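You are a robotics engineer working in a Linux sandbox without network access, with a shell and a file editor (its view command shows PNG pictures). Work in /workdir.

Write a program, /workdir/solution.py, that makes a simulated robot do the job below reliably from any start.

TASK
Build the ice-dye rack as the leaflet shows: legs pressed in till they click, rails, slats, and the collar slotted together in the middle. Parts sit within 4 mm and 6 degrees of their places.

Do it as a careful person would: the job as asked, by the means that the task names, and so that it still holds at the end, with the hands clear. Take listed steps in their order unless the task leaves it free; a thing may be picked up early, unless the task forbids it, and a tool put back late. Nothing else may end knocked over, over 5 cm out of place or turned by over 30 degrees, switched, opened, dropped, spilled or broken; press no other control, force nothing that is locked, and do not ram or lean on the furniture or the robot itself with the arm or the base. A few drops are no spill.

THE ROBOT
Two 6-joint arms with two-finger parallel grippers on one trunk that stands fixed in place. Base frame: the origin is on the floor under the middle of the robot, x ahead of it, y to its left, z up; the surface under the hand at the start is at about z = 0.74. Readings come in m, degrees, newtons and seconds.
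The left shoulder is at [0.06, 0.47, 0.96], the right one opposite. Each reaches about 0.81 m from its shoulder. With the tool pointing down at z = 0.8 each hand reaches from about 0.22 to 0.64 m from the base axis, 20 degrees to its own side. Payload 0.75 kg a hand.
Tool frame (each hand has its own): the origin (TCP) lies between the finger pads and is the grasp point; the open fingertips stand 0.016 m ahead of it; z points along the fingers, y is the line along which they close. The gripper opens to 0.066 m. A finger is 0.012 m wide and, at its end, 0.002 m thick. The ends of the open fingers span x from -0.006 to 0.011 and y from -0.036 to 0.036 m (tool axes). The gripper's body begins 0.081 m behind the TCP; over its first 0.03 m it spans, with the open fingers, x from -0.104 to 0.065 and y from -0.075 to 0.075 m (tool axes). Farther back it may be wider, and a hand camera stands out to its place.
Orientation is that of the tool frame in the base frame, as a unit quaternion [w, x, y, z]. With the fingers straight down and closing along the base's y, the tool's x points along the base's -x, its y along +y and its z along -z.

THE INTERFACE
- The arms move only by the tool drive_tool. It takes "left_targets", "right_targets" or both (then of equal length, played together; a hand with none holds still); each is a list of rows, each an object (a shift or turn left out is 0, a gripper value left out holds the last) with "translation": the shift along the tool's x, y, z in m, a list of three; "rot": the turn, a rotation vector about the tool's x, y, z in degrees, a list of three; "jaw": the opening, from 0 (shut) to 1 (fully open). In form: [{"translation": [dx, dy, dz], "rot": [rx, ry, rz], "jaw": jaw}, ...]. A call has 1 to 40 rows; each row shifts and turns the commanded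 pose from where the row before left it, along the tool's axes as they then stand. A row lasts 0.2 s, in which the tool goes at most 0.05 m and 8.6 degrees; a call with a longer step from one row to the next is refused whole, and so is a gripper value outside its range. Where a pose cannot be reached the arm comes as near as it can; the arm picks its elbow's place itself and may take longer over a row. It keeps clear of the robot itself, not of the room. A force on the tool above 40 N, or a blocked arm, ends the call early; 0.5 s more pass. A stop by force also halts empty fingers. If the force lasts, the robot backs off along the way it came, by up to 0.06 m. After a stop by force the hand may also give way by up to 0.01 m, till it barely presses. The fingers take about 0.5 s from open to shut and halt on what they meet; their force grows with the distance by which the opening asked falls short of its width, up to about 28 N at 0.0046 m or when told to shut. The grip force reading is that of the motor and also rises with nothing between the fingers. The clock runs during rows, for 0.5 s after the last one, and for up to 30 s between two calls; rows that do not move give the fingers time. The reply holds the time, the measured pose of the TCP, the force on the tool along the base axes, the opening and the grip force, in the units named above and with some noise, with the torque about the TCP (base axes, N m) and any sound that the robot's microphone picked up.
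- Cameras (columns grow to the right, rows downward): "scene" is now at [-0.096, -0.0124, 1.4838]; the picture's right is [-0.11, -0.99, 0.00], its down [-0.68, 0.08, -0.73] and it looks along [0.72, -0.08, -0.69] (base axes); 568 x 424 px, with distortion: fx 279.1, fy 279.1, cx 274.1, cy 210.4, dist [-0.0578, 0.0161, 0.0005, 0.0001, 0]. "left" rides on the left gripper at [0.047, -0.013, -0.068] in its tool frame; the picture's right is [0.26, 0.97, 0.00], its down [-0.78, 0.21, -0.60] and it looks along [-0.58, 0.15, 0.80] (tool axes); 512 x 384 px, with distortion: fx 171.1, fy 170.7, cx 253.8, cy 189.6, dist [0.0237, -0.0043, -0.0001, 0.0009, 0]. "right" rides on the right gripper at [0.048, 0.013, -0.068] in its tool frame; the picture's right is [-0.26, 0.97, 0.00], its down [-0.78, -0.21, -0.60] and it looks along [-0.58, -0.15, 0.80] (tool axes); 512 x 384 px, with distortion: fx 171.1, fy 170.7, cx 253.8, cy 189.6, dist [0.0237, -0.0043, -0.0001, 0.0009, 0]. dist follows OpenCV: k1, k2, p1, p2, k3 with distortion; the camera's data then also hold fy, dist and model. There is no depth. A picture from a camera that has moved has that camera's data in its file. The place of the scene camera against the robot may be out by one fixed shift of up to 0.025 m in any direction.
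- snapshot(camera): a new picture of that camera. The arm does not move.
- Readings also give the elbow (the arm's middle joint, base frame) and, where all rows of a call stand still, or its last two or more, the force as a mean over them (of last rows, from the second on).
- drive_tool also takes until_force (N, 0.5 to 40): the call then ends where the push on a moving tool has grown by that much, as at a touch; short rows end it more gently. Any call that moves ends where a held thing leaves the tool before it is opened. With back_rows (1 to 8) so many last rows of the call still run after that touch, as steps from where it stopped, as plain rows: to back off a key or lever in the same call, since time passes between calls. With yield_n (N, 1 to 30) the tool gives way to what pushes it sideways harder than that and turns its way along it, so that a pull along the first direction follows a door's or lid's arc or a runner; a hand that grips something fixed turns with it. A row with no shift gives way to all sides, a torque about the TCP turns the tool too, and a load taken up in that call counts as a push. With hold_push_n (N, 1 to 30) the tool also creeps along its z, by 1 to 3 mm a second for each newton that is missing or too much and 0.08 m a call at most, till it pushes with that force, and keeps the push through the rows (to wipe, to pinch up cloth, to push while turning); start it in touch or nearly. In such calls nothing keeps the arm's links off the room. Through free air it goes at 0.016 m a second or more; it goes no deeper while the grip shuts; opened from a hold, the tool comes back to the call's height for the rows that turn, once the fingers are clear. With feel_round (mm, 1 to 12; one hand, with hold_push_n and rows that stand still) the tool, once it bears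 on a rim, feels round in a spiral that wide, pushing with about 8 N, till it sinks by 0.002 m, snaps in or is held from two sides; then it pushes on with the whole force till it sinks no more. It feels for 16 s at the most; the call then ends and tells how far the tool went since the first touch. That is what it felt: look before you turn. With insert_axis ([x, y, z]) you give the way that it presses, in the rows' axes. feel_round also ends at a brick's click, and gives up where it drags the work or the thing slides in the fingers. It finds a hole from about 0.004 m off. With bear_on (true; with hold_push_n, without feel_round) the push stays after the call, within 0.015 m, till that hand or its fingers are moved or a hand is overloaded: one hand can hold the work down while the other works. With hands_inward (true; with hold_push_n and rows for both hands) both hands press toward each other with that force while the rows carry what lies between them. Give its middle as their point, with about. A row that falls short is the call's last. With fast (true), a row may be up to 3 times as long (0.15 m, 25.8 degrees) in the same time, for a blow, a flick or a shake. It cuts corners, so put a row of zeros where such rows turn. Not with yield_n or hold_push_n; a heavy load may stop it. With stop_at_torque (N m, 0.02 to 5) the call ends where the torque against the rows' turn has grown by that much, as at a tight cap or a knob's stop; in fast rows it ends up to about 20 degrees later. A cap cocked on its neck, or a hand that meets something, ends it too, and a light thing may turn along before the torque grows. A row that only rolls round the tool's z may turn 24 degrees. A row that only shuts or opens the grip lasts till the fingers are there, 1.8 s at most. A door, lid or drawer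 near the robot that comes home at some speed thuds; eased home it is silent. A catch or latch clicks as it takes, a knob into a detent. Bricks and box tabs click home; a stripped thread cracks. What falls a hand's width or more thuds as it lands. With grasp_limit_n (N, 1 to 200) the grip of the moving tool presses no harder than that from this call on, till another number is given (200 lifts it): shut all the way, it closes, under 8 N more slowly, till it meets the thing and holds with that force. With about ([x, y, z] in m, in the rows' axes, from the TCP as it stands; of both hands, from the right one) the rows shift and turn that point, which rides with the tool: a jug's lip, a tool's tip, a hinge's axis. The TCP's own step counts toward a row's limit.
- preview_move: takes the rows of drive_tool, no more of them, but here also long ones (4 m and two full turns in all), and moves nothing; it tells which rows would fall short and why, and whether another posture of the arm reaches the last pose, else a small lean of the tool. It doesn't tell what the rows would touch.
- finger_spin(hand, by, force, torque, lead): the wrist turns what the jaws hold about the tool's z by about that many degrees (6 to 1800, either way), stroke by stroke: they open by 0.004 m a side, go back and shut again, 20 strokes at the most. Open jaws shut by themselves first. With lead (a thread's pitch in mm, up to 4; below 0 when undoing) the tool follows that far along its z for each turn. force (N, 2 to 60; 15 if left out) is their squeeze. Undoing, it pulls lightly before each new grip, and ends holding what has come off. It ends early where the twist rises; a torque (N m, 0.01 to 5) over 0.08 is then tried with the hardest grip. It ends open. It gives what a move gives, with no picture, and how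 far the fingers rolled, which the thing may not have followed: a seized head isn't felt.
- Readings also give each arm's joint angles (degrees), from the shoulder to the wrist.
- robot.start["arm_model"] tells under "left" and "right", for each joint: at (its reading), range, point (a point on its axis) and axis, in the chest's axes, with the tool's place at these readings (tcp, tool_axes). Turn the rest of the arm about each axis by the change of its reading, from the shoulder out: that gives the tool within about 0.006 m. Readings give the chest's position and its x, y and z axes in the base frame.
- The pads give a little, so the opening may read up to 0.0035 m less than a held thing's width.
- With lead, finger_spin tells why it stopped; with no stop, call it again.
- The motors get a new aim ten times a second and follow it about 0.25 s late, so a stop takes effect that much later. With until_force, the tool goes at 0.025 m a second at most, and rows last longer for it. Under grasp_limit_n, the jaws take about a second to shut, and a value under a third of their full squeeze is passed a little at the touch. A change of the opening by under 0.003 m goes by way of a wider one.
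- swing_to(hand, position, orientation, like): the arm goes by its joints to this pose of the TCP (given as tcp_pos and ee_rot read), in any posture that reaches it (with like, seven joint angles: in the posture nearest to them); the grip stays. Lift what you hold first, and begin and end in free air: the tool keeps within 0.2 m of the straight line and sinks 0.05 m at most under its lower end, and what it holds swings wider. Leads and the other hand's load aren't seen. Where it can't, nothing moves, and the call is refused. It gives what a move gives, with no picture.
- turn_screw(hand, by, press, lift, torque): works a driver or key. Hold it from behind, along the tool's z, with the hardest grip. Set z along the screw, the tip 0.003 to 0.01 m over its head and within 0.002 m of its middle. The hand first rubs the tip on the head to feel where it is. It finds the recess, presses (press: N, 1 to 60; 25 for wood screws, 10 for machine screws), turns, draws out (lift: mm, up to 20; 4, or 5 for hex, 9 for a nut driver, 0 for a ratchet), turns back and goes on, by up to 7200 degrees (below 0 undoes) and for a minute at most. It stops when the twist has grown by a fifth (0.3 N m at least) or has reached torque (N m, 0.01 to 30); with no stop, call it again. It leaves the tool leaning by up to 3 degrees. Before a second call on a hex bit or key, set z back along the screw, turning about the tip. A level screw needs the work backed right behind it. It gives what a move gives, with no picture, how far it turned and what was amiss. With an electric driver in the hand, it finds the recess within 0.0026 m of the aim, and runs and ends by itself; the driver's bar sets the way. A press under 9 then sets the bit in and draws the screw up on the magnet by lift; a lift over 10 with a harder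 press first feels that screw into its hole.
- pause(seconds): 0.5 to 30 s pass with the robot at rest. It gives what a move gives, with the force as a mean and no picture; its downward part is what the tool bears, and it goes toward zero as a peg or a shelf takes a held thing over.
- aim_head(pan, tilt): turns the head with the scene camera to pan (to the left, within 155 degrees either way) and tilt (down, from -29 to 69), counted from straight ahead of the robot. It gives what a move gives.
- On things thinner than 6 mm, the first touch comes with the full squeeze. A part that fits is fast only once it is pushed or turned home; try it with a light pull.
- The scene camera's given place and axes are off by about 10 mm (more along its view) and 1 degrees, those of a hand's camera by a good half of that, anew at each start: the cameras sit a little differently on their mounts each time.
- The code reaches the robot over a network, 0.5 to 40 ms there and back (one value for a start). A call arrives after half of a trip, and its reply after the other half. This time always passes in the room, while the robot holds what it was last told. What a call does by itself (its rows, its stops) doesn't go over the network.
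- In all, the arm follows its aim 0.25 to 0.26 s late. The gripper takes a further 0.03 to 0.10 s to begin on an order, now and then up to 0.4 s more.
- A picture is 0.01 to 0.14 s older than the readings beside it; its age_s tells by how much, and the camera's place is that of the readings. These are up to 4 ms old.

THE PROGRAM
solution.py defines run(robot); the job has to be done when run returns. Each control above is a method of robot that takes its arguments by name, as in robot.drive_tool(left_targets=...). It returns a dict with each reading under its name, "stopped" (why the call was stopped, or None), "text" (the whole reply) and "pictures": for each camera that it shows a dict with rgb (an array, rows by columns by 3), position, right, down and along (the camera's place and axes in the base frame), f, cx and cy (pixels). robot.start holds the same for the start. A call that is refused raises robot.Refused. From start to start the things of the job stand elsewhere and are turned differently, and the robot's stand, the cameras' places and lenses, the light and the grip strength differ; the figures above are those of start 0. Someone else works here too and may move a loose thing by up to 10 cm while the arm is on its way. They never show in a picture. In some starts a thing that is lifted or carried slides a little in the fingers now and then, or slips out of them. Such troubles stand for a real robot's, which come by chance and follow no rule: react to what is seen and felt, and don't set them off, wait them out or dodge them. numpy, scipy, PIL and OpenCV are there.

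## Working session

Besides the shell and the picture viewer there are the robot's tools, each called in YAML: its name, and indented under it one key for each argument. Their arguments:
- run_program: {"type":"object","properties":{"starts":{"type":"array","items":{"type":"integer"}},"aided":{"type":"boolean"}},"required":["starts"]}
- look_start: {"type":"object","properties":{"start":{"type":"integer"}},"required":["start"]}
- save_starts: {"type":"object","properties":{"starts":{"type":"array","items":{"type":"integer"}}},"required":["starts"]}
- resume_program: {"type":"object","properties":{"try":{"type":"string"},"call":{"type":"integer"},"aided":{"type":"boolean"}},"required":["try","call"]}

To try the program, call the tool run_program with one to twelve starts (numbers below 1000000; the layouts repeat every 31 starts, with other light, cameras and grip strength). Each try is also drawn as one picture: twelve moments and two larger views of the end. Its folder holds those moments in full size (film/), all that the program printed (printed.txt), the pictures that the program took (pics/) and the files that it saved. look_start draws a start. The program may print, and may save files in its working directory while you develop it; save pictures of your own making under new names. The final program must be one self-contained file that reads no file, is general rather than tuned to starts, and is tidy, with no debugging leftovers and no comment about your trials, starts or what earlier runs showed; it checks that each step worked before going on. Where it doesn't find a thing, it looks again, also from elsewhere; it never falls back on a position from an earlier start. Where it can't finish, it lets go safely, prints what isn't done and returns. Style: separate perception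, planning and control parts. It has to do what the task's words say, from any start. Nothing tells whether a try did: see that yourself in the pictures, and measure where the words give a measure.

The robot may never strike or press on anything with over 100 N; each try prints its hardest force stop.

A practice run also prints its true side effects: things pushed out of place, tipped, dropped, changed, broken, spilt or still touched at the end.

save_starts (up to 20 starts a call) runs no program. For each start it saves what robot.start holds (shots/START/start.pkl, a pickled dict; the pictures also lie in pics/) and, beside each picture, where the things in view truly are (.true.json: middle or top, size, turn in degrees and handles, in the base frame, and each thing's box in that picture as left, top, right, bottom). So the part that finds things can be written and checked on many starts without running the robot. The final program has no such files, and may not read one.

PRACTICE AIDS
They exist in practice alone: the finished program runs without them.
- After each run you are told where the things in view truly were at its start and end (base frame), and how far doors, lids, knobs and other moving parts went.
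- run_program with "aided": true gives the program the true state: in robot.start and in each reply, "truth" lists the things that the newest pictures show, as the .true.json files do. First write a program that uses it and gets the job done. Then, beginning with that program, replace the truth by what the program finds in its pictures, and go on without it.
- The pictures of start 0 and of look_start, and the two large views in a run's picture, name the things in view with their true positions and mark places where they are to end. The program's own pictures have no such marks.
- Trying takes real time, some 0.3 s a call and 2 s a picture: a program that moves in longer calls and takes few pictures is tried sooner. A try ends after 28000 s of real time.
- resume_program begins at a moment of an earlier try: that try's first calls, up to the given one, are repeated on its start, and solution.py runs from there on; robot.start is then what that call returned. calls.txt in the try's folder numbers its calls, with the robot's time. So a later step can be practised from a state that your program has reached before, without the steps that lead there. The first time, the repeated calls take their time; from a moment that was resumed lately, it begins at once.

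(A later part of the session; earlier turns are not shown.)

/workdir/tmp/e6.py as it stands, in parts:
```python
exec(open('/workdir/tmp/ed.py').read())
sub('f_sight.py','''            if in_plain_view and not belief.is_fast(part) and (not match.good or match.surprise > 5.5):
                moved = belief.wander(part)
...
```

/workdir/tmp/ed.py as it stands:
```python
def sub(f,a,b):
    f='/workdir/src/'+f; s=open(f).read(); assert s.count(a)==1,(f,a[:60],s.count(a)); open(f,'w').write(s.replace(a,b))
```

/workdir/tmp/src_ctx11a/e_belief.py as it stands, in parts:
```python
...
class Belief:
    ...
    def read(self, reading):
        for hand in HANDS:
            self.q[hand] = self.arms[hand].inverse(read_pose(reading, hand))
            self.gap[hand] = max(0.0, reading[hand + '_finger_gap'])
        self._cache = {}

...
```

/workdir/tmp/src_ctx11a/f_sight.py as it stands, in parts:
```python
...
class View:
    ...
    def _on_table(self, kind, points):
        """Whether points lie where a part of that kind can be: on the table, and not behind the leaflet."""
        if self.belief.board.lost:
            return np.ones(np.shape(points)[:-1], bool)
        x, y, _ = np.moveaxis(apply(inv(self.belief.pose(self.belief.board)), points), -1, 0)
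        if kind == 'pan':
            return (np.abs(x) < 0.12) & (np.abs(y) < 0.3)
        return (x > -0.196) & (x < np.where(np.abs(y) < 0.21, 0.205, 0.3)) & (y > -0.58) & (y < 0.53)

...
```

```bash
cd /workdir && cat src/g_plan.py
```

```text
# ======================================================================================
# Planning, part 1: where the parts belong, and the ways to hold them
# ======================================================================================
class Seat:
    """A place T for a part, in the frame of base: the pan, or None for the room.

    The part is free above the height entry and guided below the height guided; step counts as on the leaflet.
    """
    PLAY = {'leg': (0.25, 0.25, 0.3, 0.4, 0.4, 90), 'rail': (0.5, 0.5, 0.3, 1.0, 0.2, 0.3), 'slat': (90, 0.4, 0.3, 1.0, 0.3, 0.3),
            'long wall': (90, 90, 0.4, 1.0, 0.3, 90), 'short wall': (90, 90, 0.5, 1.5, 0.5, 90)}

    def __init__(self, kind, T, base=None, step=0, entry=0.0, guided=0.0):
        self.kind, self.T, self.base, self.step, self.entry, self.guided = kind, T, base, step, entry, guided

    def grip(self):
        """How closely the seat fixes its part, as an information matrix in the frame of base."""
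        play = np.array(self.PLAY[self.kind])
        return np.linalg.inv(spread(play[:3], play[3:], self.T[:3, :3]))

    def nearest(self, T):
        """Of the seated poses that look alike, the one that is turned most like T."""
        return min(self.T @ symmetries(self.kind), key=lambda seated: norm(difference(seated, T)[3:]))


def leaflet_seats(pan):
    steps = [('leg', itertools.product((-105, 105), (-68, 68)), 29.5, 0, 13.4, 9),
             ('rail', [(0, -68), (0, 68)], 60.7, 0, 12.3, 7),
             ('slat', [(36 * k, 0) for k in range(-2, 3)], 69.7, 90, 8, 7),
             ('long wall', [(0, -46), (0, 46)], 95.7, 0, 0, 0),
             ('short wall', [(-66, 0), (66, 0)], 95.7, 90, 40, 11)]
    return [Seat(kind, flat_pose(x * MM, y * MM, z * MM, yaw * DEG), pan, step, entry * MM, guided * MM)
            for step, (kind, places, z, yaw, entry, guided) in enumerate(steps, 2) for x, y in places]


@functools.lru_cache(maxsize=None)
def symmetries(kind):
    """The turns that leave a part looking the same."""
    return np.array([flat_pose(0, 0, 0, a * DEG) for a in range(0, 360, 15 if kind == 'leg' else 180)])


class Grasp:
    """The tool's pose T in a part's frame, the direction it comes from, and the width between the fingers in mm.

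    Fingers that close from a start askew to T turn the part square to themselves. Each of the slacks
    is an opening beyond the width, with its price.
    """

    def __init__(self, T, approach, width, cost=0.0, slacks=((22, 0.0), (11, 0.3)), start=None):
        self.T, self.approach, self.width, self.cost, self.slacks = T, approach, width, cost, slacks
        self.start = T if start is None else start

    def askew(self, angle):
        """The same grasp, begun with the tool rolled about the part's length."""
        pivot = apply(self.T, (0.002, 0, 0.008))
        start = pose(pivot, rot(EX * angle)) @ pose(-pivot) @ self.T
        return Grasp(self.T, self.approach, self.width, self.cost + 0.8 + 2 * abs(angle), self.slacks, start)


def grasp_family(approach, closing, width, depth, sites, cost=0.0, **options):
    """Grasps through each site at several leans, with the fingertips' lowest corner depth mm beyond the site."""
    upright = np.array([cross(closing, approach), closing, approach]).T
    for site, lean in itertools.product(sites, np.arange(-45, 46, 15) * DEG):
        R = upright @ rot(EY * lean)
        advance = (depth - 8 * abs(math.sin(lean))) / math.cos(lean)
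        origin = np.array(site) + R @ (-2, 0, advance - 16)
        off_centre = norm(np.array(site) - approach * (site @ approach)) / 70
        yield Grasp(pose(origin * MM, R), approach, width, cost + 0.6 * (lean / (45 * DEG)) ** 2 + 0.7 * off_centre ** 2, **options)


def grasp_sites(kind):
    """The arguments of grasp_family for each side that a kind of part may rest on."""
    def along(places, z=0.0):
        return [np.array([x, 0, z]) for x in sorted({sign * x for x in places for sign in (1, -1)})]

    return {
        'leg': [(-EZ, EY, 18, 13, [EZ * 8]), (EX, EY, 18, 6.5, [EZ * z for z in (-24, -12, 0, 12)])],
        'slat': [(-EZ, EY, 12, 4, along((0, 20, 40, 52)))],
        'rail': [(-EZ, EY, 18, 4, along((0, 18, 36, 54, 72), -4)), (EZ, EY, 18, 6, along((18, 54))),
                 (EY, EZ, 22, 6, along((18, 54)))],
        'long wall': [(-EZ, EY, 10, 10, along((0, 20, 40), 8)), (EZ, EY, 10, 10, along((0, 45), -8)),
                      (EY, EZ, 40, 3, along((0, 22, 44)))],
        'short wall': [(-EZ, EY, 10, 8, along((0, 15, 30, 58), 10)), (EZ, EY, 10, 10, along((0, 25), -8)),
                       (EY, EZ, 40, 3, along((0, 24)))],
        'pan': [(-EZ, EY, 2.4, 6, [np.array([x, 98.6, 4]) for x in (-60, -30, 0, 30, 60)]),
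                (-EZ, EX, 2.4, 6, [np.array([133.5, y, 4]) for y in (-30, 0, 30)])]}[kind]


@functools.lru_cache(maxsize=None)
def grasps_for(kind):
    """Every grasp that can set a kind of part down."""
    return [grasp for family in grasp_sites(kind) for grasp in grasp_family(*family)]


@functools.lru_cache(maxsize=None)
def picks_for(kind):
    """Adds the grasps for parts that lie awkwardly: with the hand turned round, askew, or by a wall's end tooth."""
    grasps = list(grasps_for(kind))
    grasps += [grasp for approach, closing, *rest in grasp_sites(kind) if not approach[2]
               for grasp in grasp_family(approach, -closing, *rest, cost=0.3)]
    if kind not in ('leg', 'pan'):
        grasps += [grasp.askew(angle * DEG) for grasp in grasps_for(kind) for angle in (-30, -15, 15, 30)
                   if grasp.approach[2] and grasp.T[:3, 2] @ grasp.approach > 0.8]
    if kind in ('long wall', 'short wall'):
        width, middle, up = (18.35, 80.8, 1) if kind == 'long wall' else (16.35, 59.8, -1)
        sites = [np.array([x, 0, z * up]) for x in (-middle, middle) for z in (10, 14, 17, 21)]
        teeth = [grasp for closing in (EX, -EX) for grasp in grasp_family(EY, closing, width, 3.5, sites, 1.0, slacks=((7, 0.0),))]
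        grasps += [grasp for grasp in teeth if distance(make_fingers(width + 7), grasp.T, SHAPES[kind], np.eye(4)) > MM]
    return grasps


# ======================================================================================
# Planning, part 2: reach, clearance, and the choice of hands and grasps
# ======================================================================================
HOVER = 45 * MM
SHORTFALL = collections.defaultdict(lambda: 4.5 * MM, slat=7.5 * MM, rail=7 * MM)  # how much too shallow a grasp may be
HANDOVER_COST, RELAY_COST, DRAG_COST = 2.0, 2.0, 1.5


class Way:
    """One way for a hand to hold a part at a pose: the grasp, the symmetry it is turned by, the room around it."""

    def __init__(self, hand, grasp, symmetry, cost, opening=0.0):
        self.hand, self.grasp, self.symmetry, self.cost, self.opening = hand, grasp, symmetry, cost, opening

    def tool(self, T):
        return T @ self.symmetry @ self.grasp.T

    def backed_off(self, T, gap):
        """The open hand, gap short of the grasp."""
        return T @ self.symmetry @ self.grasp.start @ pose(-gap * self.grasp.approach @ self.grasp.T[:3, :3])


class Spot:
    """All ways for one hand to hold a part that rests at T. Clearance is worked out only when asked for.

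    To pick the part the hand comes straight down; to place it, it also has to reach lift higher.
    """

    def __init__(self, planner, hand, part, T, grasps, lift=None):
        self.planner, self.hand, self.part, self.T, self.grasps = planner, hand, part, T, grasps
        self.turns = symmetries(part.kind)
        frames = T @ self.turns
        held = frames[None] @ np.array([g.T for g in grasps])[:, None]
        self.tools = tools = frames[None] @ np.array([g.start for g in grasps])[:, None] if lift is None else held
        raised = tools + pose(EZ * (lift or 0.01)) - np.eye(4)
        down = np.array([g.approach for g in grasps]) @ frames[:, 2, :3].T < -0.85 if lift is None else tools[..., 2, 2] < -0.58
        self.costs = np.maximum(planner.strain(hand, tools), planner.strain(hand, raised))
        self.costs[~down | (np.abs(held[..., 2, 1]) > (0.14 if part.kind == 'leg' else 0.5))] = np.inf
        self.bounds, self.known = self.costs.min(1), {}

    def best(self, index):
        """The cheapest clear way with that grasp, or None."""
        if index not in self.known:
            best, grasp = None, self.grasps[index]
            for turn in np.argsort(self.costs[index]):
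                cost = self.costs[index, turn]
                if not cost < (best.cost if best else np.inf):
                    break
                for extra, price in grasp.slacks:
                    room = self.planner.room(self.tools[index, turn], min(66, grasp.width + extra), self.part)
                    total = cost + price + 1.5 * ramp(room, 8 * MM, 1.5 * MM)
                    if room > 1.5 * MM and total < (best.cost if best else np.inf):
                        best = Way(self.hand, grasp, self.turns[turn], total, min(66, grasp.width + extra))
                    if room > 8 * MM:
                        break
            self.known[index] = best
        return self.known[index]


class Held:
    """Stands in for a Spot once the part is in the hand: there is just the one grasp."""

    def __init__(self, hand, grasp):
        self.hand, self.grasps, self.bounds = hand, [grasp], np.zeros(1)

    def best(self, index):
        return Way(self.hand, self.grasps[index], np.eye(4), 0.0)


class Plan:
    """Pick by one way and place by another; with a handover, the part meets the taker at the pose meeting."""

    def __init__(self, cost, part=None, seat=None, pick=None, place=None, taker=None, meeting=None):
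        self.cost, self.part, self.seat = cost, part, seat
        self.pick, self.place, self.taker, self.meeting = pick, place, taker, meeting


NO_PLAN = Plan(np.inf)


def cheapest(plans):
    return min(plans, key=lambda plan: plan.cost, default=NO_PLAN)


class Planner:
    SPINE = np.array([[0.002, 0, 0.008, 1], [0, 0, -0.03, 1], [0, 0, -0.105, 1], [0, 0, -0.2, 1]])
    GIRTH = np.array([0.008, 0.026, 0.07, 0.045])

    def __init__(self, belief, gone=(), filled=()):
        """It can suppose that some parts are gone, and that some seats are filled."""
        self.belief, self.gone, self.filled = belief, gone, filled
        self.mishaps = collections.Counter()

    def strain(self, hand, tools):
        """How awkward tool poses are for an arm; infinite where it can't take them."""
        arm = self.belief.arms[hand]
        q = arm.rough_reading(tools, self.belief.error(hand))
        outward = np.sin(q[..., 1] + arm.UPPER_LEAN) * np.sin(q[..., 0]) * arm.links[0] * np.sign(arm.shoulder[1])
        cost = (ramp(q[..., 2], 62 * DEG, 31 * DEG) ** 2 + ramp(q[..., 4], 35 * DEG, 18 * DEG)
                + 0.3 * (q[..., 3] / math.pi) ** 2 + 0.3 * (q[..., 5] / math.pi) ** 4
                + (hand == 'left') * 3 * ramp(outward, -0.02, 0.02))
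        leeway, gap = np.minimum(q - arm.limits[:, 0], arm.limits[:, 1] - q).min(-1), arm.body_gap(q)
        possible = (q[..., 2] > 31 * DEG) & (q[..., 4] > 18 * DEG) & (leeway > 1.5 * DEG) & (gap > 4 * MM)
        return np.where(possible, cost + 1.5 * ramp(leeway, 7 * DEG, 1.5 * DEG) + 1.5 * ramp(gap, 25 * MM, 4 * MM), np.inf)

    def gap_to_things(self, shape, T, without, beyond, give=6 * MM):
        """The gap between a shape and everything on the table. The table and the board count as lower by give."""
        belief = self.belief
        lowest = float((shape.wire @ T[2, :3]).min() + T[2, 3])
        gap = min(beyond, lowest - TABLE + give)
        bodies = [(part.shape, belief.pose(part), 0) for part in belief.things() if part not in (*without, *self.gone)]
        bodies += [(SHAPES[seat.kind], self.goal(seat), 0) for seat in self.filled]
        if not belief.board.lost:
            board = belief.pose(belief.board)
            bodies += [(belief.board.shape, shifted(board, -EZ * give), 0), (FITTINGS, board, 3 * MM), (LEAFLET, board, -10 * MM)]
        for other, placed, grace in bodies:
            if lowest - (other.corners @ placed[2, :3]).max() - placed[2, 3] < beyond:
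                gap = min(gap, distance(shape, T, other, placed, beyond - min(grace, 0)) + grace)
        return gap

    def room(self, tool, opening, part):
        return self.gap_to_things(make_gripper(round(opening)), tool, [part], 9 * MM, SHORTFALL[part.kind] + 2 * MM)

    def goal(self, seat):
        """Where a part has to go. A short wall goes where the long walls' slots really are."""
        T, slots = self.belief.pose(seat.base) @ seat.T, self.slots(seat)
        if len(slots) == 2:
            a, b = sorted(slots.values(), key=lambda slot: slot[0])
            return T @ flat_pose(*(a + b)[:2] / 2, 0, math.atan2(b[1] - a[1], b[0] - a[0]))
        return T

    def slots(self, seat):
        """For a short wall's seat: where in its frame each long wall has its slot."""
        walls = [wall for wall in self.belief.of_kind('long wall') if wall.seat and seat.base and seat.kind == 'short wall']
        return {wall: min((apply(inv(seat.T) @ wall.local, EX * x) for x in (-0.066, 0.066)), key=norm) for wall in walls}

    def off_seat(self, part, seat):
        """The distance and the angle between a part and its seat."""
        own = inv(self.belief.pose(seat.base) @ seat.T) @ self.belief.pose(part)
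        if part.kind == 'leg':
            return norm(own[:3, 3]), angle_between(own[:3, 2], EZ)
        sides = [pose(R=rot(EX * k * math.pi / 2)) for k in range(4 if part.kind == 'slat' else 1)]
        return norm(own[:3, 3]), min(norm(rotvec((own @ side @ turn)[:3, :3])) for side in sides for turn in symmetries(part.kind))

    def can_ease(self, part, seat):
        """Whether a part is so near its seat that it can be slid there without being lifted out."""
        x, y, z = apply(inv(self.belief.pose(seat.base) @ seat.T), self.belief.pose(part)[:3, 3]) / MM
        along, across, above = {'slat': (20, 1.8, 3.5), 'long wall': (12, 8, 4), 'short wall': (10, 10, 17)}.get(part.kind, (0, 0, 0))
        return not part.lost and abs(x) < along and abs(y) < across and abs(z) < above and self.off_seat(part, seat)[1] < 9 * DEG

    def over_pan(self, part):
        centre = apply(inv(self.belief.pose(self.belief.pan)), self.belief.pose(part)[:3, 3])
        return (np.abs(centre[:2]) < self.belief.pan.shape.half[:2]).all()

    def spots(self, part, T=None):
        return [Spot(self, hand, part, self.belief.pose(part) if T is None else T, picks_for(part.kind)) for hand in HANDS]

    def choose(self, parts, seat):
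        """The cheapest plan that brings one of the parts to the seat, or nearer to it."""
        sources, best = {part: self.spots(part) for part in parts}, NO_PLAN
        for method, worth_trying in ((self.direct, 0), (self.transfer, HANDOVER_COST), (self.relay, RELAY_COST + 2), (self.detour, 9)):
            for part in parts:
                if best.cost > worth_trying:
< truncated lines 276-284 >
... shifted(T, EZ * 0.01), other.shape, self.belief.pose(other)) < -2 * MM
                   for other in self.belief.loose() if self.belief.pose(other)[2, 3] > T[2, 3] + 3 * MM)

    def easiest_pick(self, part):
        """A clear way to take a part, or None."""
        options = [(spot.bounds[i] + spot.grasps[i].cost, spot, i) for spot in self.spots(part) for i in np.flatnonzero(np.isfinite(spot.bounds))]
        return next(filter(None, (spot.best(i) for _, spot, i in sorted(options, key=lambda option: option[0]))), None)

    def make_room(self, part):
        """A plan that takes away a loose part that keeps the hands from this one."""
        belief = self.belief
        others = [other for other in belief.loose() if other is not part]
        way = Planner(belief, gone=others).easiest_pick(part)
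        if not way:
            return NO_PLAN
        hand, T = make_gripper(round(way.opening)), way.backed_off(belief.pose(part), 0)
        return cheapest(self.aside(other, self.spots(other), belief.pose(other)[:2, 3], [apply(T, hand.wire)])
                        for other in others if distance(hand, T, other.shape, belief.pose(other)) < 5 * MM)

    def shut_in(self, seats):
        """The loose parts that no hand could take any more once the seats before theirs are filled."""
        loose = self.belief.loose()
        steps = {seat.kind: seat.step for seat in seats}
        return [part for part in loose if part.kind in steps and not
                Planner(self.belief, loose, [seat for seat in seats if seat.step < steps[part.kind]]).easiest_pick(part)]

    def direct(self, part, sources, seat):
        """The cheapest plan in which one hand takes the part from one of the sources to the seat."""
        best = NO_PLAN
        for source in sources:
            target = Spot(self, source.hand, part, self.goal(seat), source.grasps, seat.entry + 0.008)
            prices = np.array([g.cost + self.mishaps[part, g] for g in source.grasps])
            bounds = source.bounds + target.bounds + prices
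            for index in np.argsort(bounds):
                if not bounds[index] < best.cost:
                    break
                place = target.best(index)
                pick = place and source.best(index)
                if pick and pick.cost + place.cost + prices[index] < best.cost:
                    best = Plan(pick.cost + place.cost + prices[index], part, seat, pick, place)
        return best

    def transfer(self, part, sources, seat):
        """As direct, or by way of the other hand."""
        best = self.direct(part, sources, seat)
        for source in sources:
            if best.cost > HANDOVER_COST:
                target = Spot(self, OTHER[source.hand], part, self.goal(seat), grasps_for(part.kind), seat.entry + 0.008)
                best = self._by_handover(part, source, target, seat, best)
        return best

    def relay(self, part, sources, seat, method=None):
        """A plan that stands the part where a new grasp takes it on to the seat; its cost is that of both moves."""
        places = self.free_places(part, np.eye(3), (0.38, self.goal(seat)[1, 3] / 2))
        return self._by_way_of(places, part, sources, seat, method or self.direct, self.direct)

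    def detour(self, part, sources, seat):
        """As relay, but the part changes hands on the way there, or is laid down on any side and changes hands later."""
        near = 0.40, math.copysign(0.28, self.belief.pose(part)[1, 3])
        laid = [self._by_way_of(self.free_places(part, R, near), part, sources, seat, self.direct, self.transfer) for R in RESTING[part.kind]]
        return cheapest(laid + [self.relay(part, sources, seat, self.transfer)])

    def _by_way_of(self, places, part, sources, seat, there, onward):
        best, least = NO_PLAN, RELAY_COST + HANDOVER_COST * (self.transfer in (there, onward))
        for price, place in itertools.islice(places, 14):
            if least + 2 * price > best.cost - 1.5 * (least > RELAY_COST):
                break
            first = there(part, sources, place)
            if RELAY_COST + price + first.cost < best.cost:
                first.cost += RELAY_COST + price + onward(part, self.spots(part, place.T), seat).cost
                best = cheapest([best, first])
        return best

    def aside(self, part, sources, near, keep_out=()):
        """A plan that sets the part down on the board close to near, upright if that can be."""
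        keep_out = [apply(self.belief.pose(self.belief.pan), self.belief.pan.shape.corners), *keep_out]
        for R in RESTING[part.kind]:
            best = NO_PLAN
            for price, place in itertools.islice(self.free_places(part, R, near, keep_out), 25):
                if price > best.cost:
                    break
                plan = self.direct(part, sources, place)
                if price + plan.cost < best.cost:
                    best = Plan(price + plan.cost, part, place, plan.pick, plan.place)
            if best.pick:
                return best
        return NO_PLAN

    def free_places(self, part, R, near, keep_out=()):
        """Prices and seats, cheapest first, at which the part, turned by R, rests on the board or in the pan."""
        belief, cell, origin = self.belief, 0.004, np.array([0.1, -0.8])
        board, pan = belief.pose(belief.board), belief.pose(belief.pan)

        def cover(outlines):
            mask = np.zeros((400, 200), np.uint8)
            for points in outlines:
                cv2.fillConvexPoly(mask, cv2.convexHull(np.round((points[:, :2] - origin) / cell).astype(np.int32)), 1)
            return mask

        def depth(mask, points):
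            return sample(cv2.distanceTransform(mask, cv2.DIST_L2, 3), (points - origin) / cell) * cell

        outlines = [apply(board, hull) for hull in FITTINGS.hulls + LEAFLET.hulls] + [apply(pan, hull) for hull in belief.pan.shape.hulls[:-1]]
        outlines += [apply(belief.pose(p), p.shape.corners) for p in belief.things() if p not in (part, belief.pan)]
        length, width, height = np.abs(R) @ part.shape.half
        x, y, yaw = (a.ravel() for a in np.meshgrid(np.arange(0.25, 0.72, 0.012), np.arange(-0.56, 0.5, 0.012),
                                                    np.arange(0, 180, 15 if length > width else 180) * DEG))
        centres = np.c_[x, y]
        spines = centres[:, None] + np.c_[np.cos(yaw), np.sin(yaw)][:, None] * np.linspace(-1, 1, 9)[:, None] * (length - width)
        clear = depth(1 - cover(outlines + list(keep_out)), spines).min(1) - width
        borne = depth(cover([apply(board, belief.board.shape.corners)]), spines[:, 1:-1]).min(1) > width + 0.006
        prices = 1.5 * ramp(clear, 0.035, 0.012) + 2 * np.linalg.norm(centres - near, axis=1)
        prices[~borne | (clear < 0.012)] = np.inf
        while np.isfinite(prices.min()):
            i = prices.argmin()
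            in_pan = (np.abs(apply(inv(pan), (x[i], y[i], pan[2, 3]))) < belief.pan.shape.half).all()
            floor = pan[2, 3] + PAN_FLOOR if in_pan else pan[2, 3] - belief.pan.shape.half[2]
            yield prices[i], Seat(part.kind, flat_pose(x[i], y[i], floor + height, yaw[i]) @ pose(R=R))
            prices[(np.linalg.norm(centres - centres[i], axis=1) < 0.04) & (np.abs(wrap(2 * (yaw - yaw[i]))) < 70 * DEG)] = np.inf

    def in_the_way(self, T):
        """The loose parts that the pan would sweep up on its way to T."""
        belief = self.belief
        stations = [blend(belief.pose(belief.pan), T, share) for share in (0.25, 0.5, 0.75, 1)]
        return [part for part in belief.loose()
                if min(distance(part.shape, belief.pose(part), belief.pan.shape, at) for at in stations) < 8 * MM]

    def pan_place(self, seats):
        """Where on the board the pan should stand so that the arms reach its open seats with ease."""
        belief, pan = self.belief, self.belief.pan
        now, board = belief.pose(pan), belief.pose(belief.board)
        supply = {kind: 'left' if sum(belief.pose(p)[1, 3] for p in belief.loose(kind)) > 0 else 'right' for kind in COUNTS}

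        def effort(T, seat):
            part, grasps = belief.of_kind(seat.kind)[0], grasps_for(seat.kind)[:7 if seat.kind == 'leg' else None]
            prices = np.array([grasp.cost for grasp in grasps])
            return min(8, *((Spot(self, hand, part, T @ seat.T, grasps, seat.entry + 0.008).bounds + prices).min()
                            + 1.2 * (hand != supply[seat.kind]) for hand in HANDS))

        best = sum(effort(now, seat) for seat in seats), now
        for shift in itertools.product(np.arange(-0.18, 0.1, 0.02), np.arange(-0.12, 0.13, 0.015), [0]):
            T = shifted(now, shift)
            on_board = (np.abs(apply(inv(board) @ T, pan.shape.corners)[:, :2]) < belief.board.shape.half[:2] + 0.008).all()
            if on_board and T[0, 3] < 0.52 and all(distance(pan.shape, blend(now, T, share), FITTINGS, board) > least
                                                  for share, least in ((1, 6 * MM), (0.5, 0))):
                cost = DRAG_COST + 8 * norm(shift) + len(self.in_the_way(T)) * 0.7 + sum(effort(T, seat) for seat in seats)
                best = min(best, (cost, T), key=lambda item: item[0])
        return best[1]

    def _by_handover(self, part, source, target, seat, best):
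        givers, takers = np.flatnonzero(np.isfinite(source.bounds)), np.flatnonzero(np.isfinite(target.bounds))
        if not len(givers) or not len(takers):
            return best
        turns = symmetries(part.kind)
        a = (np.array([source.grasps[i].T for i in givers]) @ self.SPINE.T)[:, :3]
        b = (turns[None] @ np.array([target.grasps[i].T for i in takers])[:, None] @ self.SPINE.T)[..., :3, :]
        apart = np.linalg.norm(a[:, None, None, :, :, None] - b[None, :, :, :, None, :], axis=3)
        apart = (apart - self.GIRTH[:, None] - self.GIRTH).min((-1, -2))
        prices = [np.array([spot.bounds[i] + spot.grasps[i].cost + self.mishaps[part, spot.grasps[i]] for i in rows])
                  for spot, rows in ((source, givers), (target, takers))]
        bounds = HANDOVER_COST + prices[0][:, None, None] + prices[1][None, :, None] + 1.5 * ramp(apart, 0.04, 0.0)
        bounds[apart < -0.006] = np.inf
        checks = 0
        for flat in np.argsort(bounds, axis=None):
            i, j, k = np.unravel_index(flat, bounds.shape)
            if not bounds[i, j, k] < best.cost or checks > 250:
                break
            pick = source.best(givers[i])
            place = pick and target.best(takers[j])
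            if not place:
                continue
            cost = bounds[i, j, k] + pick.cost - source.bounds[givers[i]] + place.cost - target.bounds[takers[j]]
            taker = Way(target.hand, place.grasp, turns[k], 0.0, place.grasp.width + 20)
            if cost < best.cost:
                checks += 1
                price, meeting = self._meeting(part, pick, taker)
                if cost + price < best.cost:
                    best = Plan(cost + price, part, seat, pick, place, taker, meeting)
        return best

    def _meeting(self, part, giver, taker):
        """The price and the pose of the best place in the air at which both hands can hold the part."""
        held, coming = giver.grasp.T, taker.tool(np.eye(4))
        side = unit(held[:3, 2] - coming[:3, 2]) * (-1 if giver.hand == 'left' else 1)
        common = held[:3, 2] + coming[:3, 2]
        common = unit(common if norm(common) > 0.05 else cross(side, held[:3, 1] + 0.01))
        if norm(cross(side, common)) < 0.9:
            return np.inf, None
        frame = np.array([cross(side, -common), side, -common])
        poses = np.array([pose((x, 0, 0.97), rot(EY * -pitch * DEG) @ frame) for x in (0.34, 0.4) for pitch in (0, 25, 50, 75)])
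        backed = taker.backed_off(np.eye(4), HOVER)
        costs = self.strain(giver.hand, poses @ held) + np.maximum(*(self.strain(taker.hand, poses @ T) for T in (coming, backed)))
        if not np.isfinite(costs.min()):
            return np.inf, None
        shapes = make_gripper(round(giver.grasp.width + 20)), make_gripper(round(taker.opening))
        leaving = shifted(held, -HOVER / 2 * giver.grasp.approach)
        gap = min(distance(shapes[0], A, shapes[1], B, 0.03)
                  for A, B in ((held, coming), (held, blend(coming, backed, 0.5)), (leaving, coming)))
        return (np.inf if gap < 7 * MM else costs.min() + 1.5 * ramp(gap, 0.025, 0.007)), poses[costs.argmin()]

    def viewpoints(self, point, reach):
        """Hands and tool poses whose camera looks at a point from reach away: the easiest, then unlike ones."""
        options = []
        for hand, turn, pitch in itertools.product(HANDS, (0, -60, 60), (-15, 0, 15, 30)):
            arm = self.belief.arms[hand]
            heading = math.atan2(*(point - arm.shoulder)[1::-1]) + turn * DEG
            R = rot(EZ * heading) @ rot(EY * -pitch * DEG) @ TOOL_DOWN
            camera = pose(R=R) @ arm.mount
            T = pose(point - camera[:3, 2] * reach - camera[:3, 3], R)
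            options.append([float(self.strain(hand, T)) + (pitch + 15) / 40 + abs(turn) / 300, hand, T, heading])
        while True:
            best = min(options, key=lambda option: option[0])
            if not np.isfinite(best[0]):
                return
            if self.gap_to_things(make_gripper(66), best[2], [], 0.03) > 0.025:
                yield best[1], best[2]
                for option in options:
                    option[0] += 1.5 * ramp(abs(wrap(option[3] - best[3])), 70 * DEG, 0)
            best[0] = np.inf

    def route(self, hand, q_goal):
        """Joint readings that lead a hand and its load to q_goal, raised on the way as far as needed."""
        belief = self.belief
        arm, q_now, error = belief.arms[hand], belief.q[hand], belief.error(hand)
        bodies = [(make_gripper(2 * round(belief.gap[hand] / MM / 2)), np.eye(4))]
        bodies += [(part.shape, part.local) for part in belief.parts if part.parent == hand and not part.lost]
        other = make_gripper(66), belief.pose(OTHER[hand])
        count = int(np.clip(np.abs(q_goal - q_now).max() / (6 * DEG), 3, 16))
        best = np.inf, None
        for lift in np.array([0, 3, 6, 10, 14, 19, 25]) * DEG:
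            corners = [arm.raised(q_now, lift), arm.raised(q_goal, lift)]
            cost = lift / DEG * 0.01
            for q in np.linspace(*corners, count + 1)[1:-1]:
                tool = arm.true_pose(q, error)[0]
                gap = min(min(self.gap_to_things(shape, tool @ T, [], 0.03), distance(shape, tool @ T, *other, 0.03))
                          for shape, T in bodies)
                cost += ramp(gap, 0.028, -0.01) ** 2 * 5
                if cost > best[0]:
                    break
            best = min(best, (cost, corners * int(lift > 0) + [q_goal]), key=lambda item: item[0])
            if best[0] < lift / DEG * 0.01 + 0.03:
                break
        return best[1]
```

```bash
cd /workdir && grep -n "wall" src/b_shapes.py | head -20; cat tmp/ev.sh; cat tmp/seg.sh; ls runs | tail -25
```

```text
164:def make_wall(colour, length, slot_at, up):
165:    """A collar wall whose two slots open upward (up = 1) or downward (up = -1)."""
205:    top, floor, rim, wall, corner, outer, inner = 10.4, -9.0, 12.0, 2.4, 16.0, 13.4, 9.3
213:        shape.line(a + EZ * rim, b + EZ * rim, EZ, out, -out * wall, drop, weight=0.3)
214:        shape.line(a + EZ * rim - out * wall, b + EZ * rim - out * wall, EZ, -out, out * wall, drop, weight=0.3)
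215:        shape.box(a - run * corner * 0.7 - EZ * 12, b + run * corner * 0.7 - out * wall + EZ * rim)
293:          'long wall': make_wall('blue', 180, 66, 1), 'short wall': make_wall('orange', 136, 46, -1)}
295:COUNTS = {'board': 1, 'pan': 1, 'rail': 2, 'long wall': 2, 'short wall': 2, 'slat': 5, 'leg': 4}
296:SPARES = {'leg': 2, 'slat': 2, 'long wall': 1, 'short wall': 1}
#!/bin/bash
# event counts per run: ev.sh runs/029*
for r in "$@"; do python3 - $r <<'E'
import sys,re,collections
L=open(sys.argv[1]+'/debug.txt').read().split('\n') if __import__('os').path.exists(sys.argv[1]+'/debug.txt') else []
cur=None;c=collections.Counter()
for l in L:
    m=re.search(r'> lower (\w\w)\d+ .*lean (-?\d+)',l)
    if m: cur=m[1]; lean=m[2]
    if 'DESCENDED False' in l or 'DESCENDED None' in l: c['D'+cur+(lean if cur=='le' else '')]+=1
    m=re.search(r'> (reseat|put_down|confirm) (\w\w)',l)
    if m and m[1]!='confirm': c[m[1][:2]+'-'+m[2]]+=1
    if 'take = False' in l: c['takeF']+=1
    if 'STOPPED' in l: c['STOP('+re.sub(r'.*\): ','',l.split('STOPPED')[1])[:22].strip()+')']+=1
    if '> search' in l: c['search']+=1
    if '> rethink' in l: c['rethink']+=1
    if "SOUND" in l and 'thud' in l: c['thud']+=1
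    if "SOUND" in l and 'pop' in l: c['pop']+=1
if L: print(sys.argv[1][5:],L[-2].split()[0],' '.join(f'{k}:{v}' for k,v in c.items() if (k,v)!=('search',1)))
E
done
#!/bin/bash
awk -v a=$2 -v b=$3 '$1>=a && $1<=b' /workdir/runs/$1/debug.txt | sed -E 's/^ *([0-9.]+) +[0-9]+ +/\1 /; s/ +/ /g; s/\[ /[/g' | cut -c1-${4:-130}
023_start113
023_start97
023_start98
023_start99
024_start129
024_start132
024_start138
024_start139
024_start140
024_start141
024_start142
024_start145
024_start146
024_start147
025_start142
029_start147
029_start155
029_start157
029_start166
029_start167
029_start173
029_start178
029_start179
029_start182
029_start184
```

```bash
cd /workdir && python3 - <<'E'
exec(open('tmp/ed.py').read())
sub('f_sight.py',"return (x > -0.196) & (x <","return (x > (-0.196 if kind == 'leg' else -0.21)) & (x <")
E
grep -n "DESCENDED\|> lower\|> reseat\|> put_down\|SOUND" runs/029_start173/debug.txt | tail -32 | sed -E 's/ +/ /g' | cut -c1-150; cat tmp/ev.sh >/dev/null; tmp/ev.sh runs/029* runs/024*
```

```text
266: 270.6 30 DESCENDED True h 0.7 beside 0.8 []
305: 321.5 32 > lower sl14 r[site [30.3 0. 9.3] lean 30 open 34 c0.1] seat(slat -72 0) [ 0. 0. 0. -0. 0. 0.]
320: 342.2 32 DESCENDED True h 1.0 beside 0.3 []
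331: 354.7 33 > reseat sl14 seat(slat -72 0)
382: 415.6 34 > lower sl13 r[site [26.8 -0. 13.3] lean -30 open 23 c0.3] seat(slat -36 0) [ 0. 0. 0. -0. -0. 0.]
396: 429.0 35 DESCENDED True h -0.9 beside 0.7 []
432: 469.4 36 > lower sl11 r[site [29.6 0. 13.2] lean 30 open 23 c0.4] seat(slat 0 0) [-0. 0. 0. 0. -0. -0.]
446: 488.5 36 DESCENDED True h 1.7 beside 1.1 []
467: 510.3 37 > lower sl10 l[site [-32.8 0. 12.7] lean -45 open 23 c1.2] seat(slat 36 0) [-0. -0. 0. -0. 0. -0.]
481: 522.5 37 DESCENDED True h 0.7 beside 1.9 []
505: 549.8 38 > lower sl12 l[site [-27.6 0. 13.8] lean -30 open 23 c0.5] seat(slat 72 0) [ 0. 0. 0. -0. 0. 0.]
518: 561.2 38 DESCENDED True h -0.4 beside 1.0 []
542: 587.4 40 > lower lo5 r[site [ 1.2 0. 12.7] lean 0 open 32 c0.0] seat(long wall 0 46) [ 0. -0. 0. -0. -0. 0.]
551: 597.0 40 DESCENDED True h 2.5 beside 0.6 []
572: 614.1 41 > lower lo4 r[site [ 3.1 0. 13.3] lean 15 open 32 c0.2] seat(long wall 0 -46) [ 0. 0. 0. -0. -0. -0.]
583: 626.7 41 DESCENDED True h 1.0 beside 0.8 []
607: 650.0 43 > lower sh7 r[site [ 5.6 0. 17.6] lean 31 open 32 c0.1] seat(short wall 66 0) [-0. 0. 0. 0. -0. 0.]
628: 669.2 43 DESCENDED True h -1.8 beside 1.8 []
649: 689.0 44 > lower sh8 r[site [-12.8 0. 18. ] lean -0 open 32 c0.0] seat(short wall -66 0) [-0. 0. -0. -0. 0. 0.]
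669: 706.4 44 DESCENDED False h 17.1 beside 1.5 []
671: 708.7 44 > lower sh8 r[site [-12.9 0. 18.4] lean 1 open 32 c0.0] seat(short wall -66 0) [ 0. -0. -0. -0. 0. 0.]
688: 722.6 45 DESCENDED False h 11.1 beside 1.3 []
690: 725.1 45 > lower sh8 r[site [-13.3 0. 18.3] lean -0 open 32 c0.0] seat(short wall -66 0) [-0.2 -1.1 0. -0. -0. 4.3]
708: 739.9 46 DESCENDED False h 15.4 beside 2.7 []
710: 742.1 46 > lower sh8 r[site [-14.8 0.1 20.2] lean -6 open 32 c0.0] seat(short wall -66 0) [-2.3 0.4 -0. 0. -0. 1.4]
730: 757.9 46 DESCENDED False h 17.7 beside 0.9 []
733: 760.3 46 > put_down sh8
735: 760.3 46 > lower sh8 r[site [-16.7 0.1 20.4] lean -12 open 32 c0.0] seat(short wall 454 -320) [ 0. -0. 0. 0. 0. 0.]
756: 791.6 48 > reseat lo4 seat(long wall 0 -46)
788: 821.0 51 > reseat lo5 seat(long wall 0 46)
825: 852.0 52 > lower sh8 r[site [ 1.9 0. 17.7] lean 0 open 32 c0.0] seat(short wall -66 0) [ 0. 0. 0. -0. -0. -0.]
847: 870.5 53 DESCENDED True h 0.6 beside 0.3 []
029_start147 642.4 re-lo:1
029_start155 755.4 
029_start157 844.3 search:4 STOP(the held thing left th):1 rethink:1
029_start166 804.0 Dle-15:1 re-sl:1
029_start167 651.0 
029_start173 884.6 re-sl:1 Dsh:4 pu-sh:1 re-lo:2
029_start178 607.0 search:2
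029_start179 735.1 Dle15:1 re-sl:1
029_start182 1024.2 search:2 re-lo:1 re-sh:1 re-sl:1
029_start184 756.4 
024_start129 797.5 search:2 takeF:2 Dsl:1 re-sl:1 re-lo:1 Dsh:2
024_start132 751.1 takeF:1 re-sl:1 re-lo:1
024_start138 646.4 
024_start139 747.0 Dle15:1 re-sl:1
024_start140 730.8 takeF:3
024_start141 977.5 Dle15:1 Dle10:3 pu-le:1 re-sl:2
024_start142 1514.7 STOP(the arm was blocked (u):53 STOP(the arm was blocked (f):9
024_start145 743.2 Dle-30:1 Dsl:2 pu-sl:1
024_start146 756.9 Dle30:1 re-sl:2
024_start147 6.5 
```

```bash
cd /workdir && tmp/seg.sh 029_start173 689 742 150; cat tmp/tr.py | head -30
```

```text
689.0 > deliver sh8 seat(short wall -66 0)
689.0 > lower sh8 r[site [-12.8 0. 18. ] lean -0 open 32 c0.0] seat(short wall -66 0) [-0. 0. -0. -0. 0. 0.]
691.7 look 111 right pa1:0.67/0.1 d[1.5 0.5 0.4] [0. 0.2 -0.1] sh8:0.93/0.4 d[-0.5 0.1 0.1] [-0.1 -1.4 -0.5] lo5:0.87/0.8 lo4:0.93/0.6 sl10:0.83/0.6 s
693.1 look 112 right pa1:0.87/0.2 d[-0.3 0.3 -0.2] [0. -0. 0.] lo5:0.89/0.7 d[-0.3 0.4 -0.3] [0. -0. 0.] lo4:0.93/0.5 sl10:0.86/0.6 sl14:0.62/0.4 sl11
694.0 steer z932.7 err [-0.3 0.4 -0.6] [0.1 0.1 0. ] F [0.2 -0.5 1.2]
694.7 steer z929.0 err [0.5 0.8 0.7] [0.3 -0. 0. ] F [0.9 0.7 1.9]
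695.5 steer z926.0 err [0.1 -0.5 -0.3] [0.1 -0. -0. ] F [1.6 0.2 2.5]
696.2 steer z922.7 err [-0.2 -0.4 0.3] [0. -0. -0.] F [0.7 1. 1.9]
696.9 steer z919.7 err [0.2 -0.3 -0.4] [0. -0. -0.] F [1.5 0.6 2.1]
697.6 steer z917.7 err [0.4 -0.1 -0.2] [0. -0. 0.] F [1. 0.5 1.8]
698.4 steer z914.5 err [0.1 -0. 0.5] [0. -0. -0.1] F [1.3 0.8 3.2]
699.2 steer z911.5 err [0.1 -0.4 -0.8] [0. -0. -0.] F [-0.3 -0.6 2.5]
700.0 steer z907.7 err [-0.1 -0.8 -0. ] [-0.3 0.1 -0. ] F [1.8 1.5 1.6]
700.7 steer z904.7 err [0.4 -0.1 -0.2] [-0.3 -0. -0. ] F [2.1 0.7 2.3]
701.4 steer z901.5 err [0.6 -0.1 0.1] [-0.3 -0. 0. ] F [1.6 0.9 1.7]
702.3 steer z898.5 err [-0.7 0.1 -1.2] [-0.2 0.1 0. ] F [2.3 1.3 1.8]
703.1 steer z894.3 err [-0.8 1.1 0.4] [0.3 0.1 0.1] F [1.2 0.6 1.2]
703.8 steer z891.3 err [-0.9 1.1 1.2] [0.4 0. 0.1] F [0.7 1.1 3. ]
704.5 steer z888.3 err [0. 0.8 4.1] [0.4 -0.2 -0.1] F [1.1 1. 7.9]
705.5 bear 2 moved [0.6 0.2 -0.6] F [4.2 2.6 13.3]
706.4 bear 4 moved [-0.1 -0. -0.1] F [2.4 1.4 12.1]
706.4 DESCENDED False h 17.1 beside 1.5 []
708.7 < lower = False
708.7 > lower sh8 r[site [-12.9 0. 18.4] lean 1 open 32 c0.0] seat(short wall -66 0) [0. -0. -0. -0. 0. 0.]
710.0 look 113 right pa1:0.80/0.1 d[0.3 0.1 0. ] [-0. -0. 0.1] sh8:0.92/0.3 d[0.1 0. 0.2] [0.2 1.4 -0.2] lo5:0.85/0.8 lo4:0.93/0.6 sl10:0.80/0.7 sl14:
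711.5 look 114 right pa1:0.79/0.2 d[-0.5 -0.1 -0.3] [-0. 0. 0.] lo5:0.90/0.7 d[-0.6 0. -0.4] [0. 0. 0.] lo4:0.92/0.5 sl14:0.88/0.4 sl11:0.93/0.6 bad s
712.4 steer z925.0 err [0.2 -1. -4. ] [-0.2 0.3 -0.1] F [3.8 2.6 2.2]
713.2 steer z918.0 err [0.4 0.1 1.4] [0.1 -0.1 -0.1] F [3.1 2.3 2.1]
713.9 steer z917.5 err [-0. -0.1 -0.5] [0.1 0.1 -0.1] F [2.7 2.7 0.7]
714.6 steer z914.0 err [0.4 0.5 1.9] [0.2 -0.2 -0.1] F [2.2 2.1 1.3]
715.4 steer z911.0 err [-0.2 -0.2 1. ] [0.1 -0.2 -0. ] F [3.1 1.8 2.1]
716.2 steer z908.0 err [0. -0.1 1.6] [0.1 -0.3 -0. ] F [-4.8 -3. -1. ]
716.9 steer z905.0 err [0.1 0.4 3.1] [-0. -0.3 0. ] F [0.9 0.8 1.8]
717.6 steer z902.0 err [-0.1 0.4 2.2] [-0. -0.3 0. ] F [1.3 1.3 2. ]
718.4 steer z899.0 err [-0.8 1. 0.8] [-0. 0.2 0. ] F [-0.2 0.5 2.6]
719.1 steer z896.0 err [-0.3 0.6 0.4] [-0. 0.1 0.1] F [0.5 1.2 2.6]
719.9 steer z893.0 err [0.5 0.9 -0.6] [-0. 0.1 0.1] F [0.9 1.6 2.5]
720.8 steer z889.4 err [1.9 0.9 2.4] [0.2 -0.2 0.1] F [4.2 3.3 11.3]
721.7 bear 2 moved [-2.1 -2.2 -5.4] F [1.8 1.6 2.3]
722.6 bear 4 moved [-0.3 0.3 -0.7] F [0.9 0.8 4. ]
722.6 DESCENDED False h 11.1 beside 1.3 []
725.1 < lower = False
725.1 > lower sh8 r[site [-13.3 0. 18.3] lean -0 open 32 c0.0] seat(short wall -66 0) [-0.2 -1.1 0. -0. -0. 4.3]
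726.5 look 115 right pa1:0.74/0.1 d[-0.1 -3.9 0. ] [0. -0. -0.] sh8:0.83/0.4 d[0.8 -0. 3.4] [-0.2 6.2 0.1] lo5:0.11/0.8 LOST lo4:0.00/0.6 LOST sl10:0.
728.0 look 116 right pa1:0.51/0.1 d[-0.6 -0.1 0. ] [-0. -0.1 0.2] sl13:0.07/0.8 LOST d[-0.4 -0.1 0. ] [-0. -0.1 0.2] ra3:0.42/0.5 LOST ra2:0.35/0.5 LO
729.1 steer z928.7 err [0.5 -0.2 -0.8] [-0.2 0.2 0.3] F [4.4 4.4 -1.3]
729.8 steer z924.8 err [-0.1 -0.7 -2.2] [-0.2 -0. -0.2] F [4.5 3.1 -1.3]
730.5 steer z919.6 err [-0.1 -0.1 2. ] [0. -0.1 -0.1] F [-0.5 0.2 -0.2]
731.2 steer z919.5 err [0.2 0.4 2.1] [0.1 -0.2 -0.1] F [1.7 1.7 0.4]
732.0 steer z916.5 err [0.2 0.1 0.3] [0. -0.1 0.1] F [1.1 0.8 1.3]
732.7 steer z913.5 err [-0.1 0.2 -0.1] [0.1 -0.1 0.1] F [1.6 0.7 1.3]
733.4 steer z910.4 err [-0.2 0.2 0.5] [0.2 -0.2 0.1] F [1.2 0.6 1.6]
734.2 steer z907.4 err [-0.1 0.4 0.6] [0.2 -0.1 0.2] F [0.6 0.7 1.4]
735.0 steer z904.4 err [-1.7 -1. -2.9] [-0.5 0.6 -0.2] F [-4.7 -3.6 -2.6]
735.8 steer z898.4 err [0. 1. 1.3] [0.1 0.2 -0.3] F [-0.2 -1.4 0.3]
736.6 steer z895.4 err [0.1 0.7 1.4] [0.2 0. -0.1] F [1.9 1.3 2.6]
737.3 steer z892.4 err [0.4 1. 1.6] [0.2 -0.1 -0.1] F [1.6 0.8 3.3]
738.0 steer z889.4 err [1.7 0.9 4.1] [0.3 -0.4 -0.1] F [3.8 1.7 11.4]
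739.0 bear 2 moved [0.6 -0.2 -1.7] F [4.7 3.3 12.4]
739.9 bear 4 moved [-0.3 -0.1 -0.1] F [2.1 -0.2 10.9]
739.9 DESCENDED False h 15.4 beside 2.7 []
# truth of parts in the pan's frame over a range of looks (only changes are shown).  usage: tr.py RUN prefix,prefix N0 N1
import sys,pickle,numpy as np,math,re
np.set_printoptions(precision=1,suppress=True,linewidth=200)
KIND={'drip pan':'pa','notched rail':'ra','rack slat':'sl','rack leg':'le','long collar wall':'lo','short collar wall':'sh'}
run,kinds,a,b=sys.argv[1],sys.argv[2].split(','),int(sys.argv[3]),int(sys.argv[4])
times={int(m[2]):float(m[1]) for m in re.finditer(r'^\s*(\S+)\s+\d+\s+look (\d+)',open(f'/workdir/runs/{run}/debug.txt').read(),re.M)}
pan=None; seen=[]
for n in range(1,b+1):
    try: tr=pickle.load(open(f'/workdir/runs/{run}/looks/{n:03d}.pkl','rb'))[5]
    except FileNotFoundError: break
    tr=tr['things'] if isinstance(tr,dict) else tr
    if n==a and len(sys.argv)>5: print(tr[0])
    for t in tr:
        if t['name']=='drip pan': pan=t
    if n<a: continue
    th=math.radians(pan['yaw']); R=np.array([[math.cos(th),math.sin(th),0],[-math.sin(th),math.cos(th),0],[0,0,1]]); out=[]
    for t in tr:
        k=KIND.get(t['name'])
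        if k in kinds:
            key=[x for x in t if 'turn' in x or 'yaw' in x][0]; c=np.array(t['centre']); sig=np.r_[c*1000,t[key],t.get('tilt',0)]
            if any(np.abs(sig-s).max()<1.1 for s in seen): continue
            seen.append(sig); p=R@(c-pan['centre'])*1000 if k!='pa' else c*1000
            out.append('%s%s y%.1f t%s'%(k,p,(t[key]-(k!='pa')*math.degrees(th)+45)%180-45,t.get('tilt','-')))
    if out: print(n,times.get(n),' '.join(out))
```

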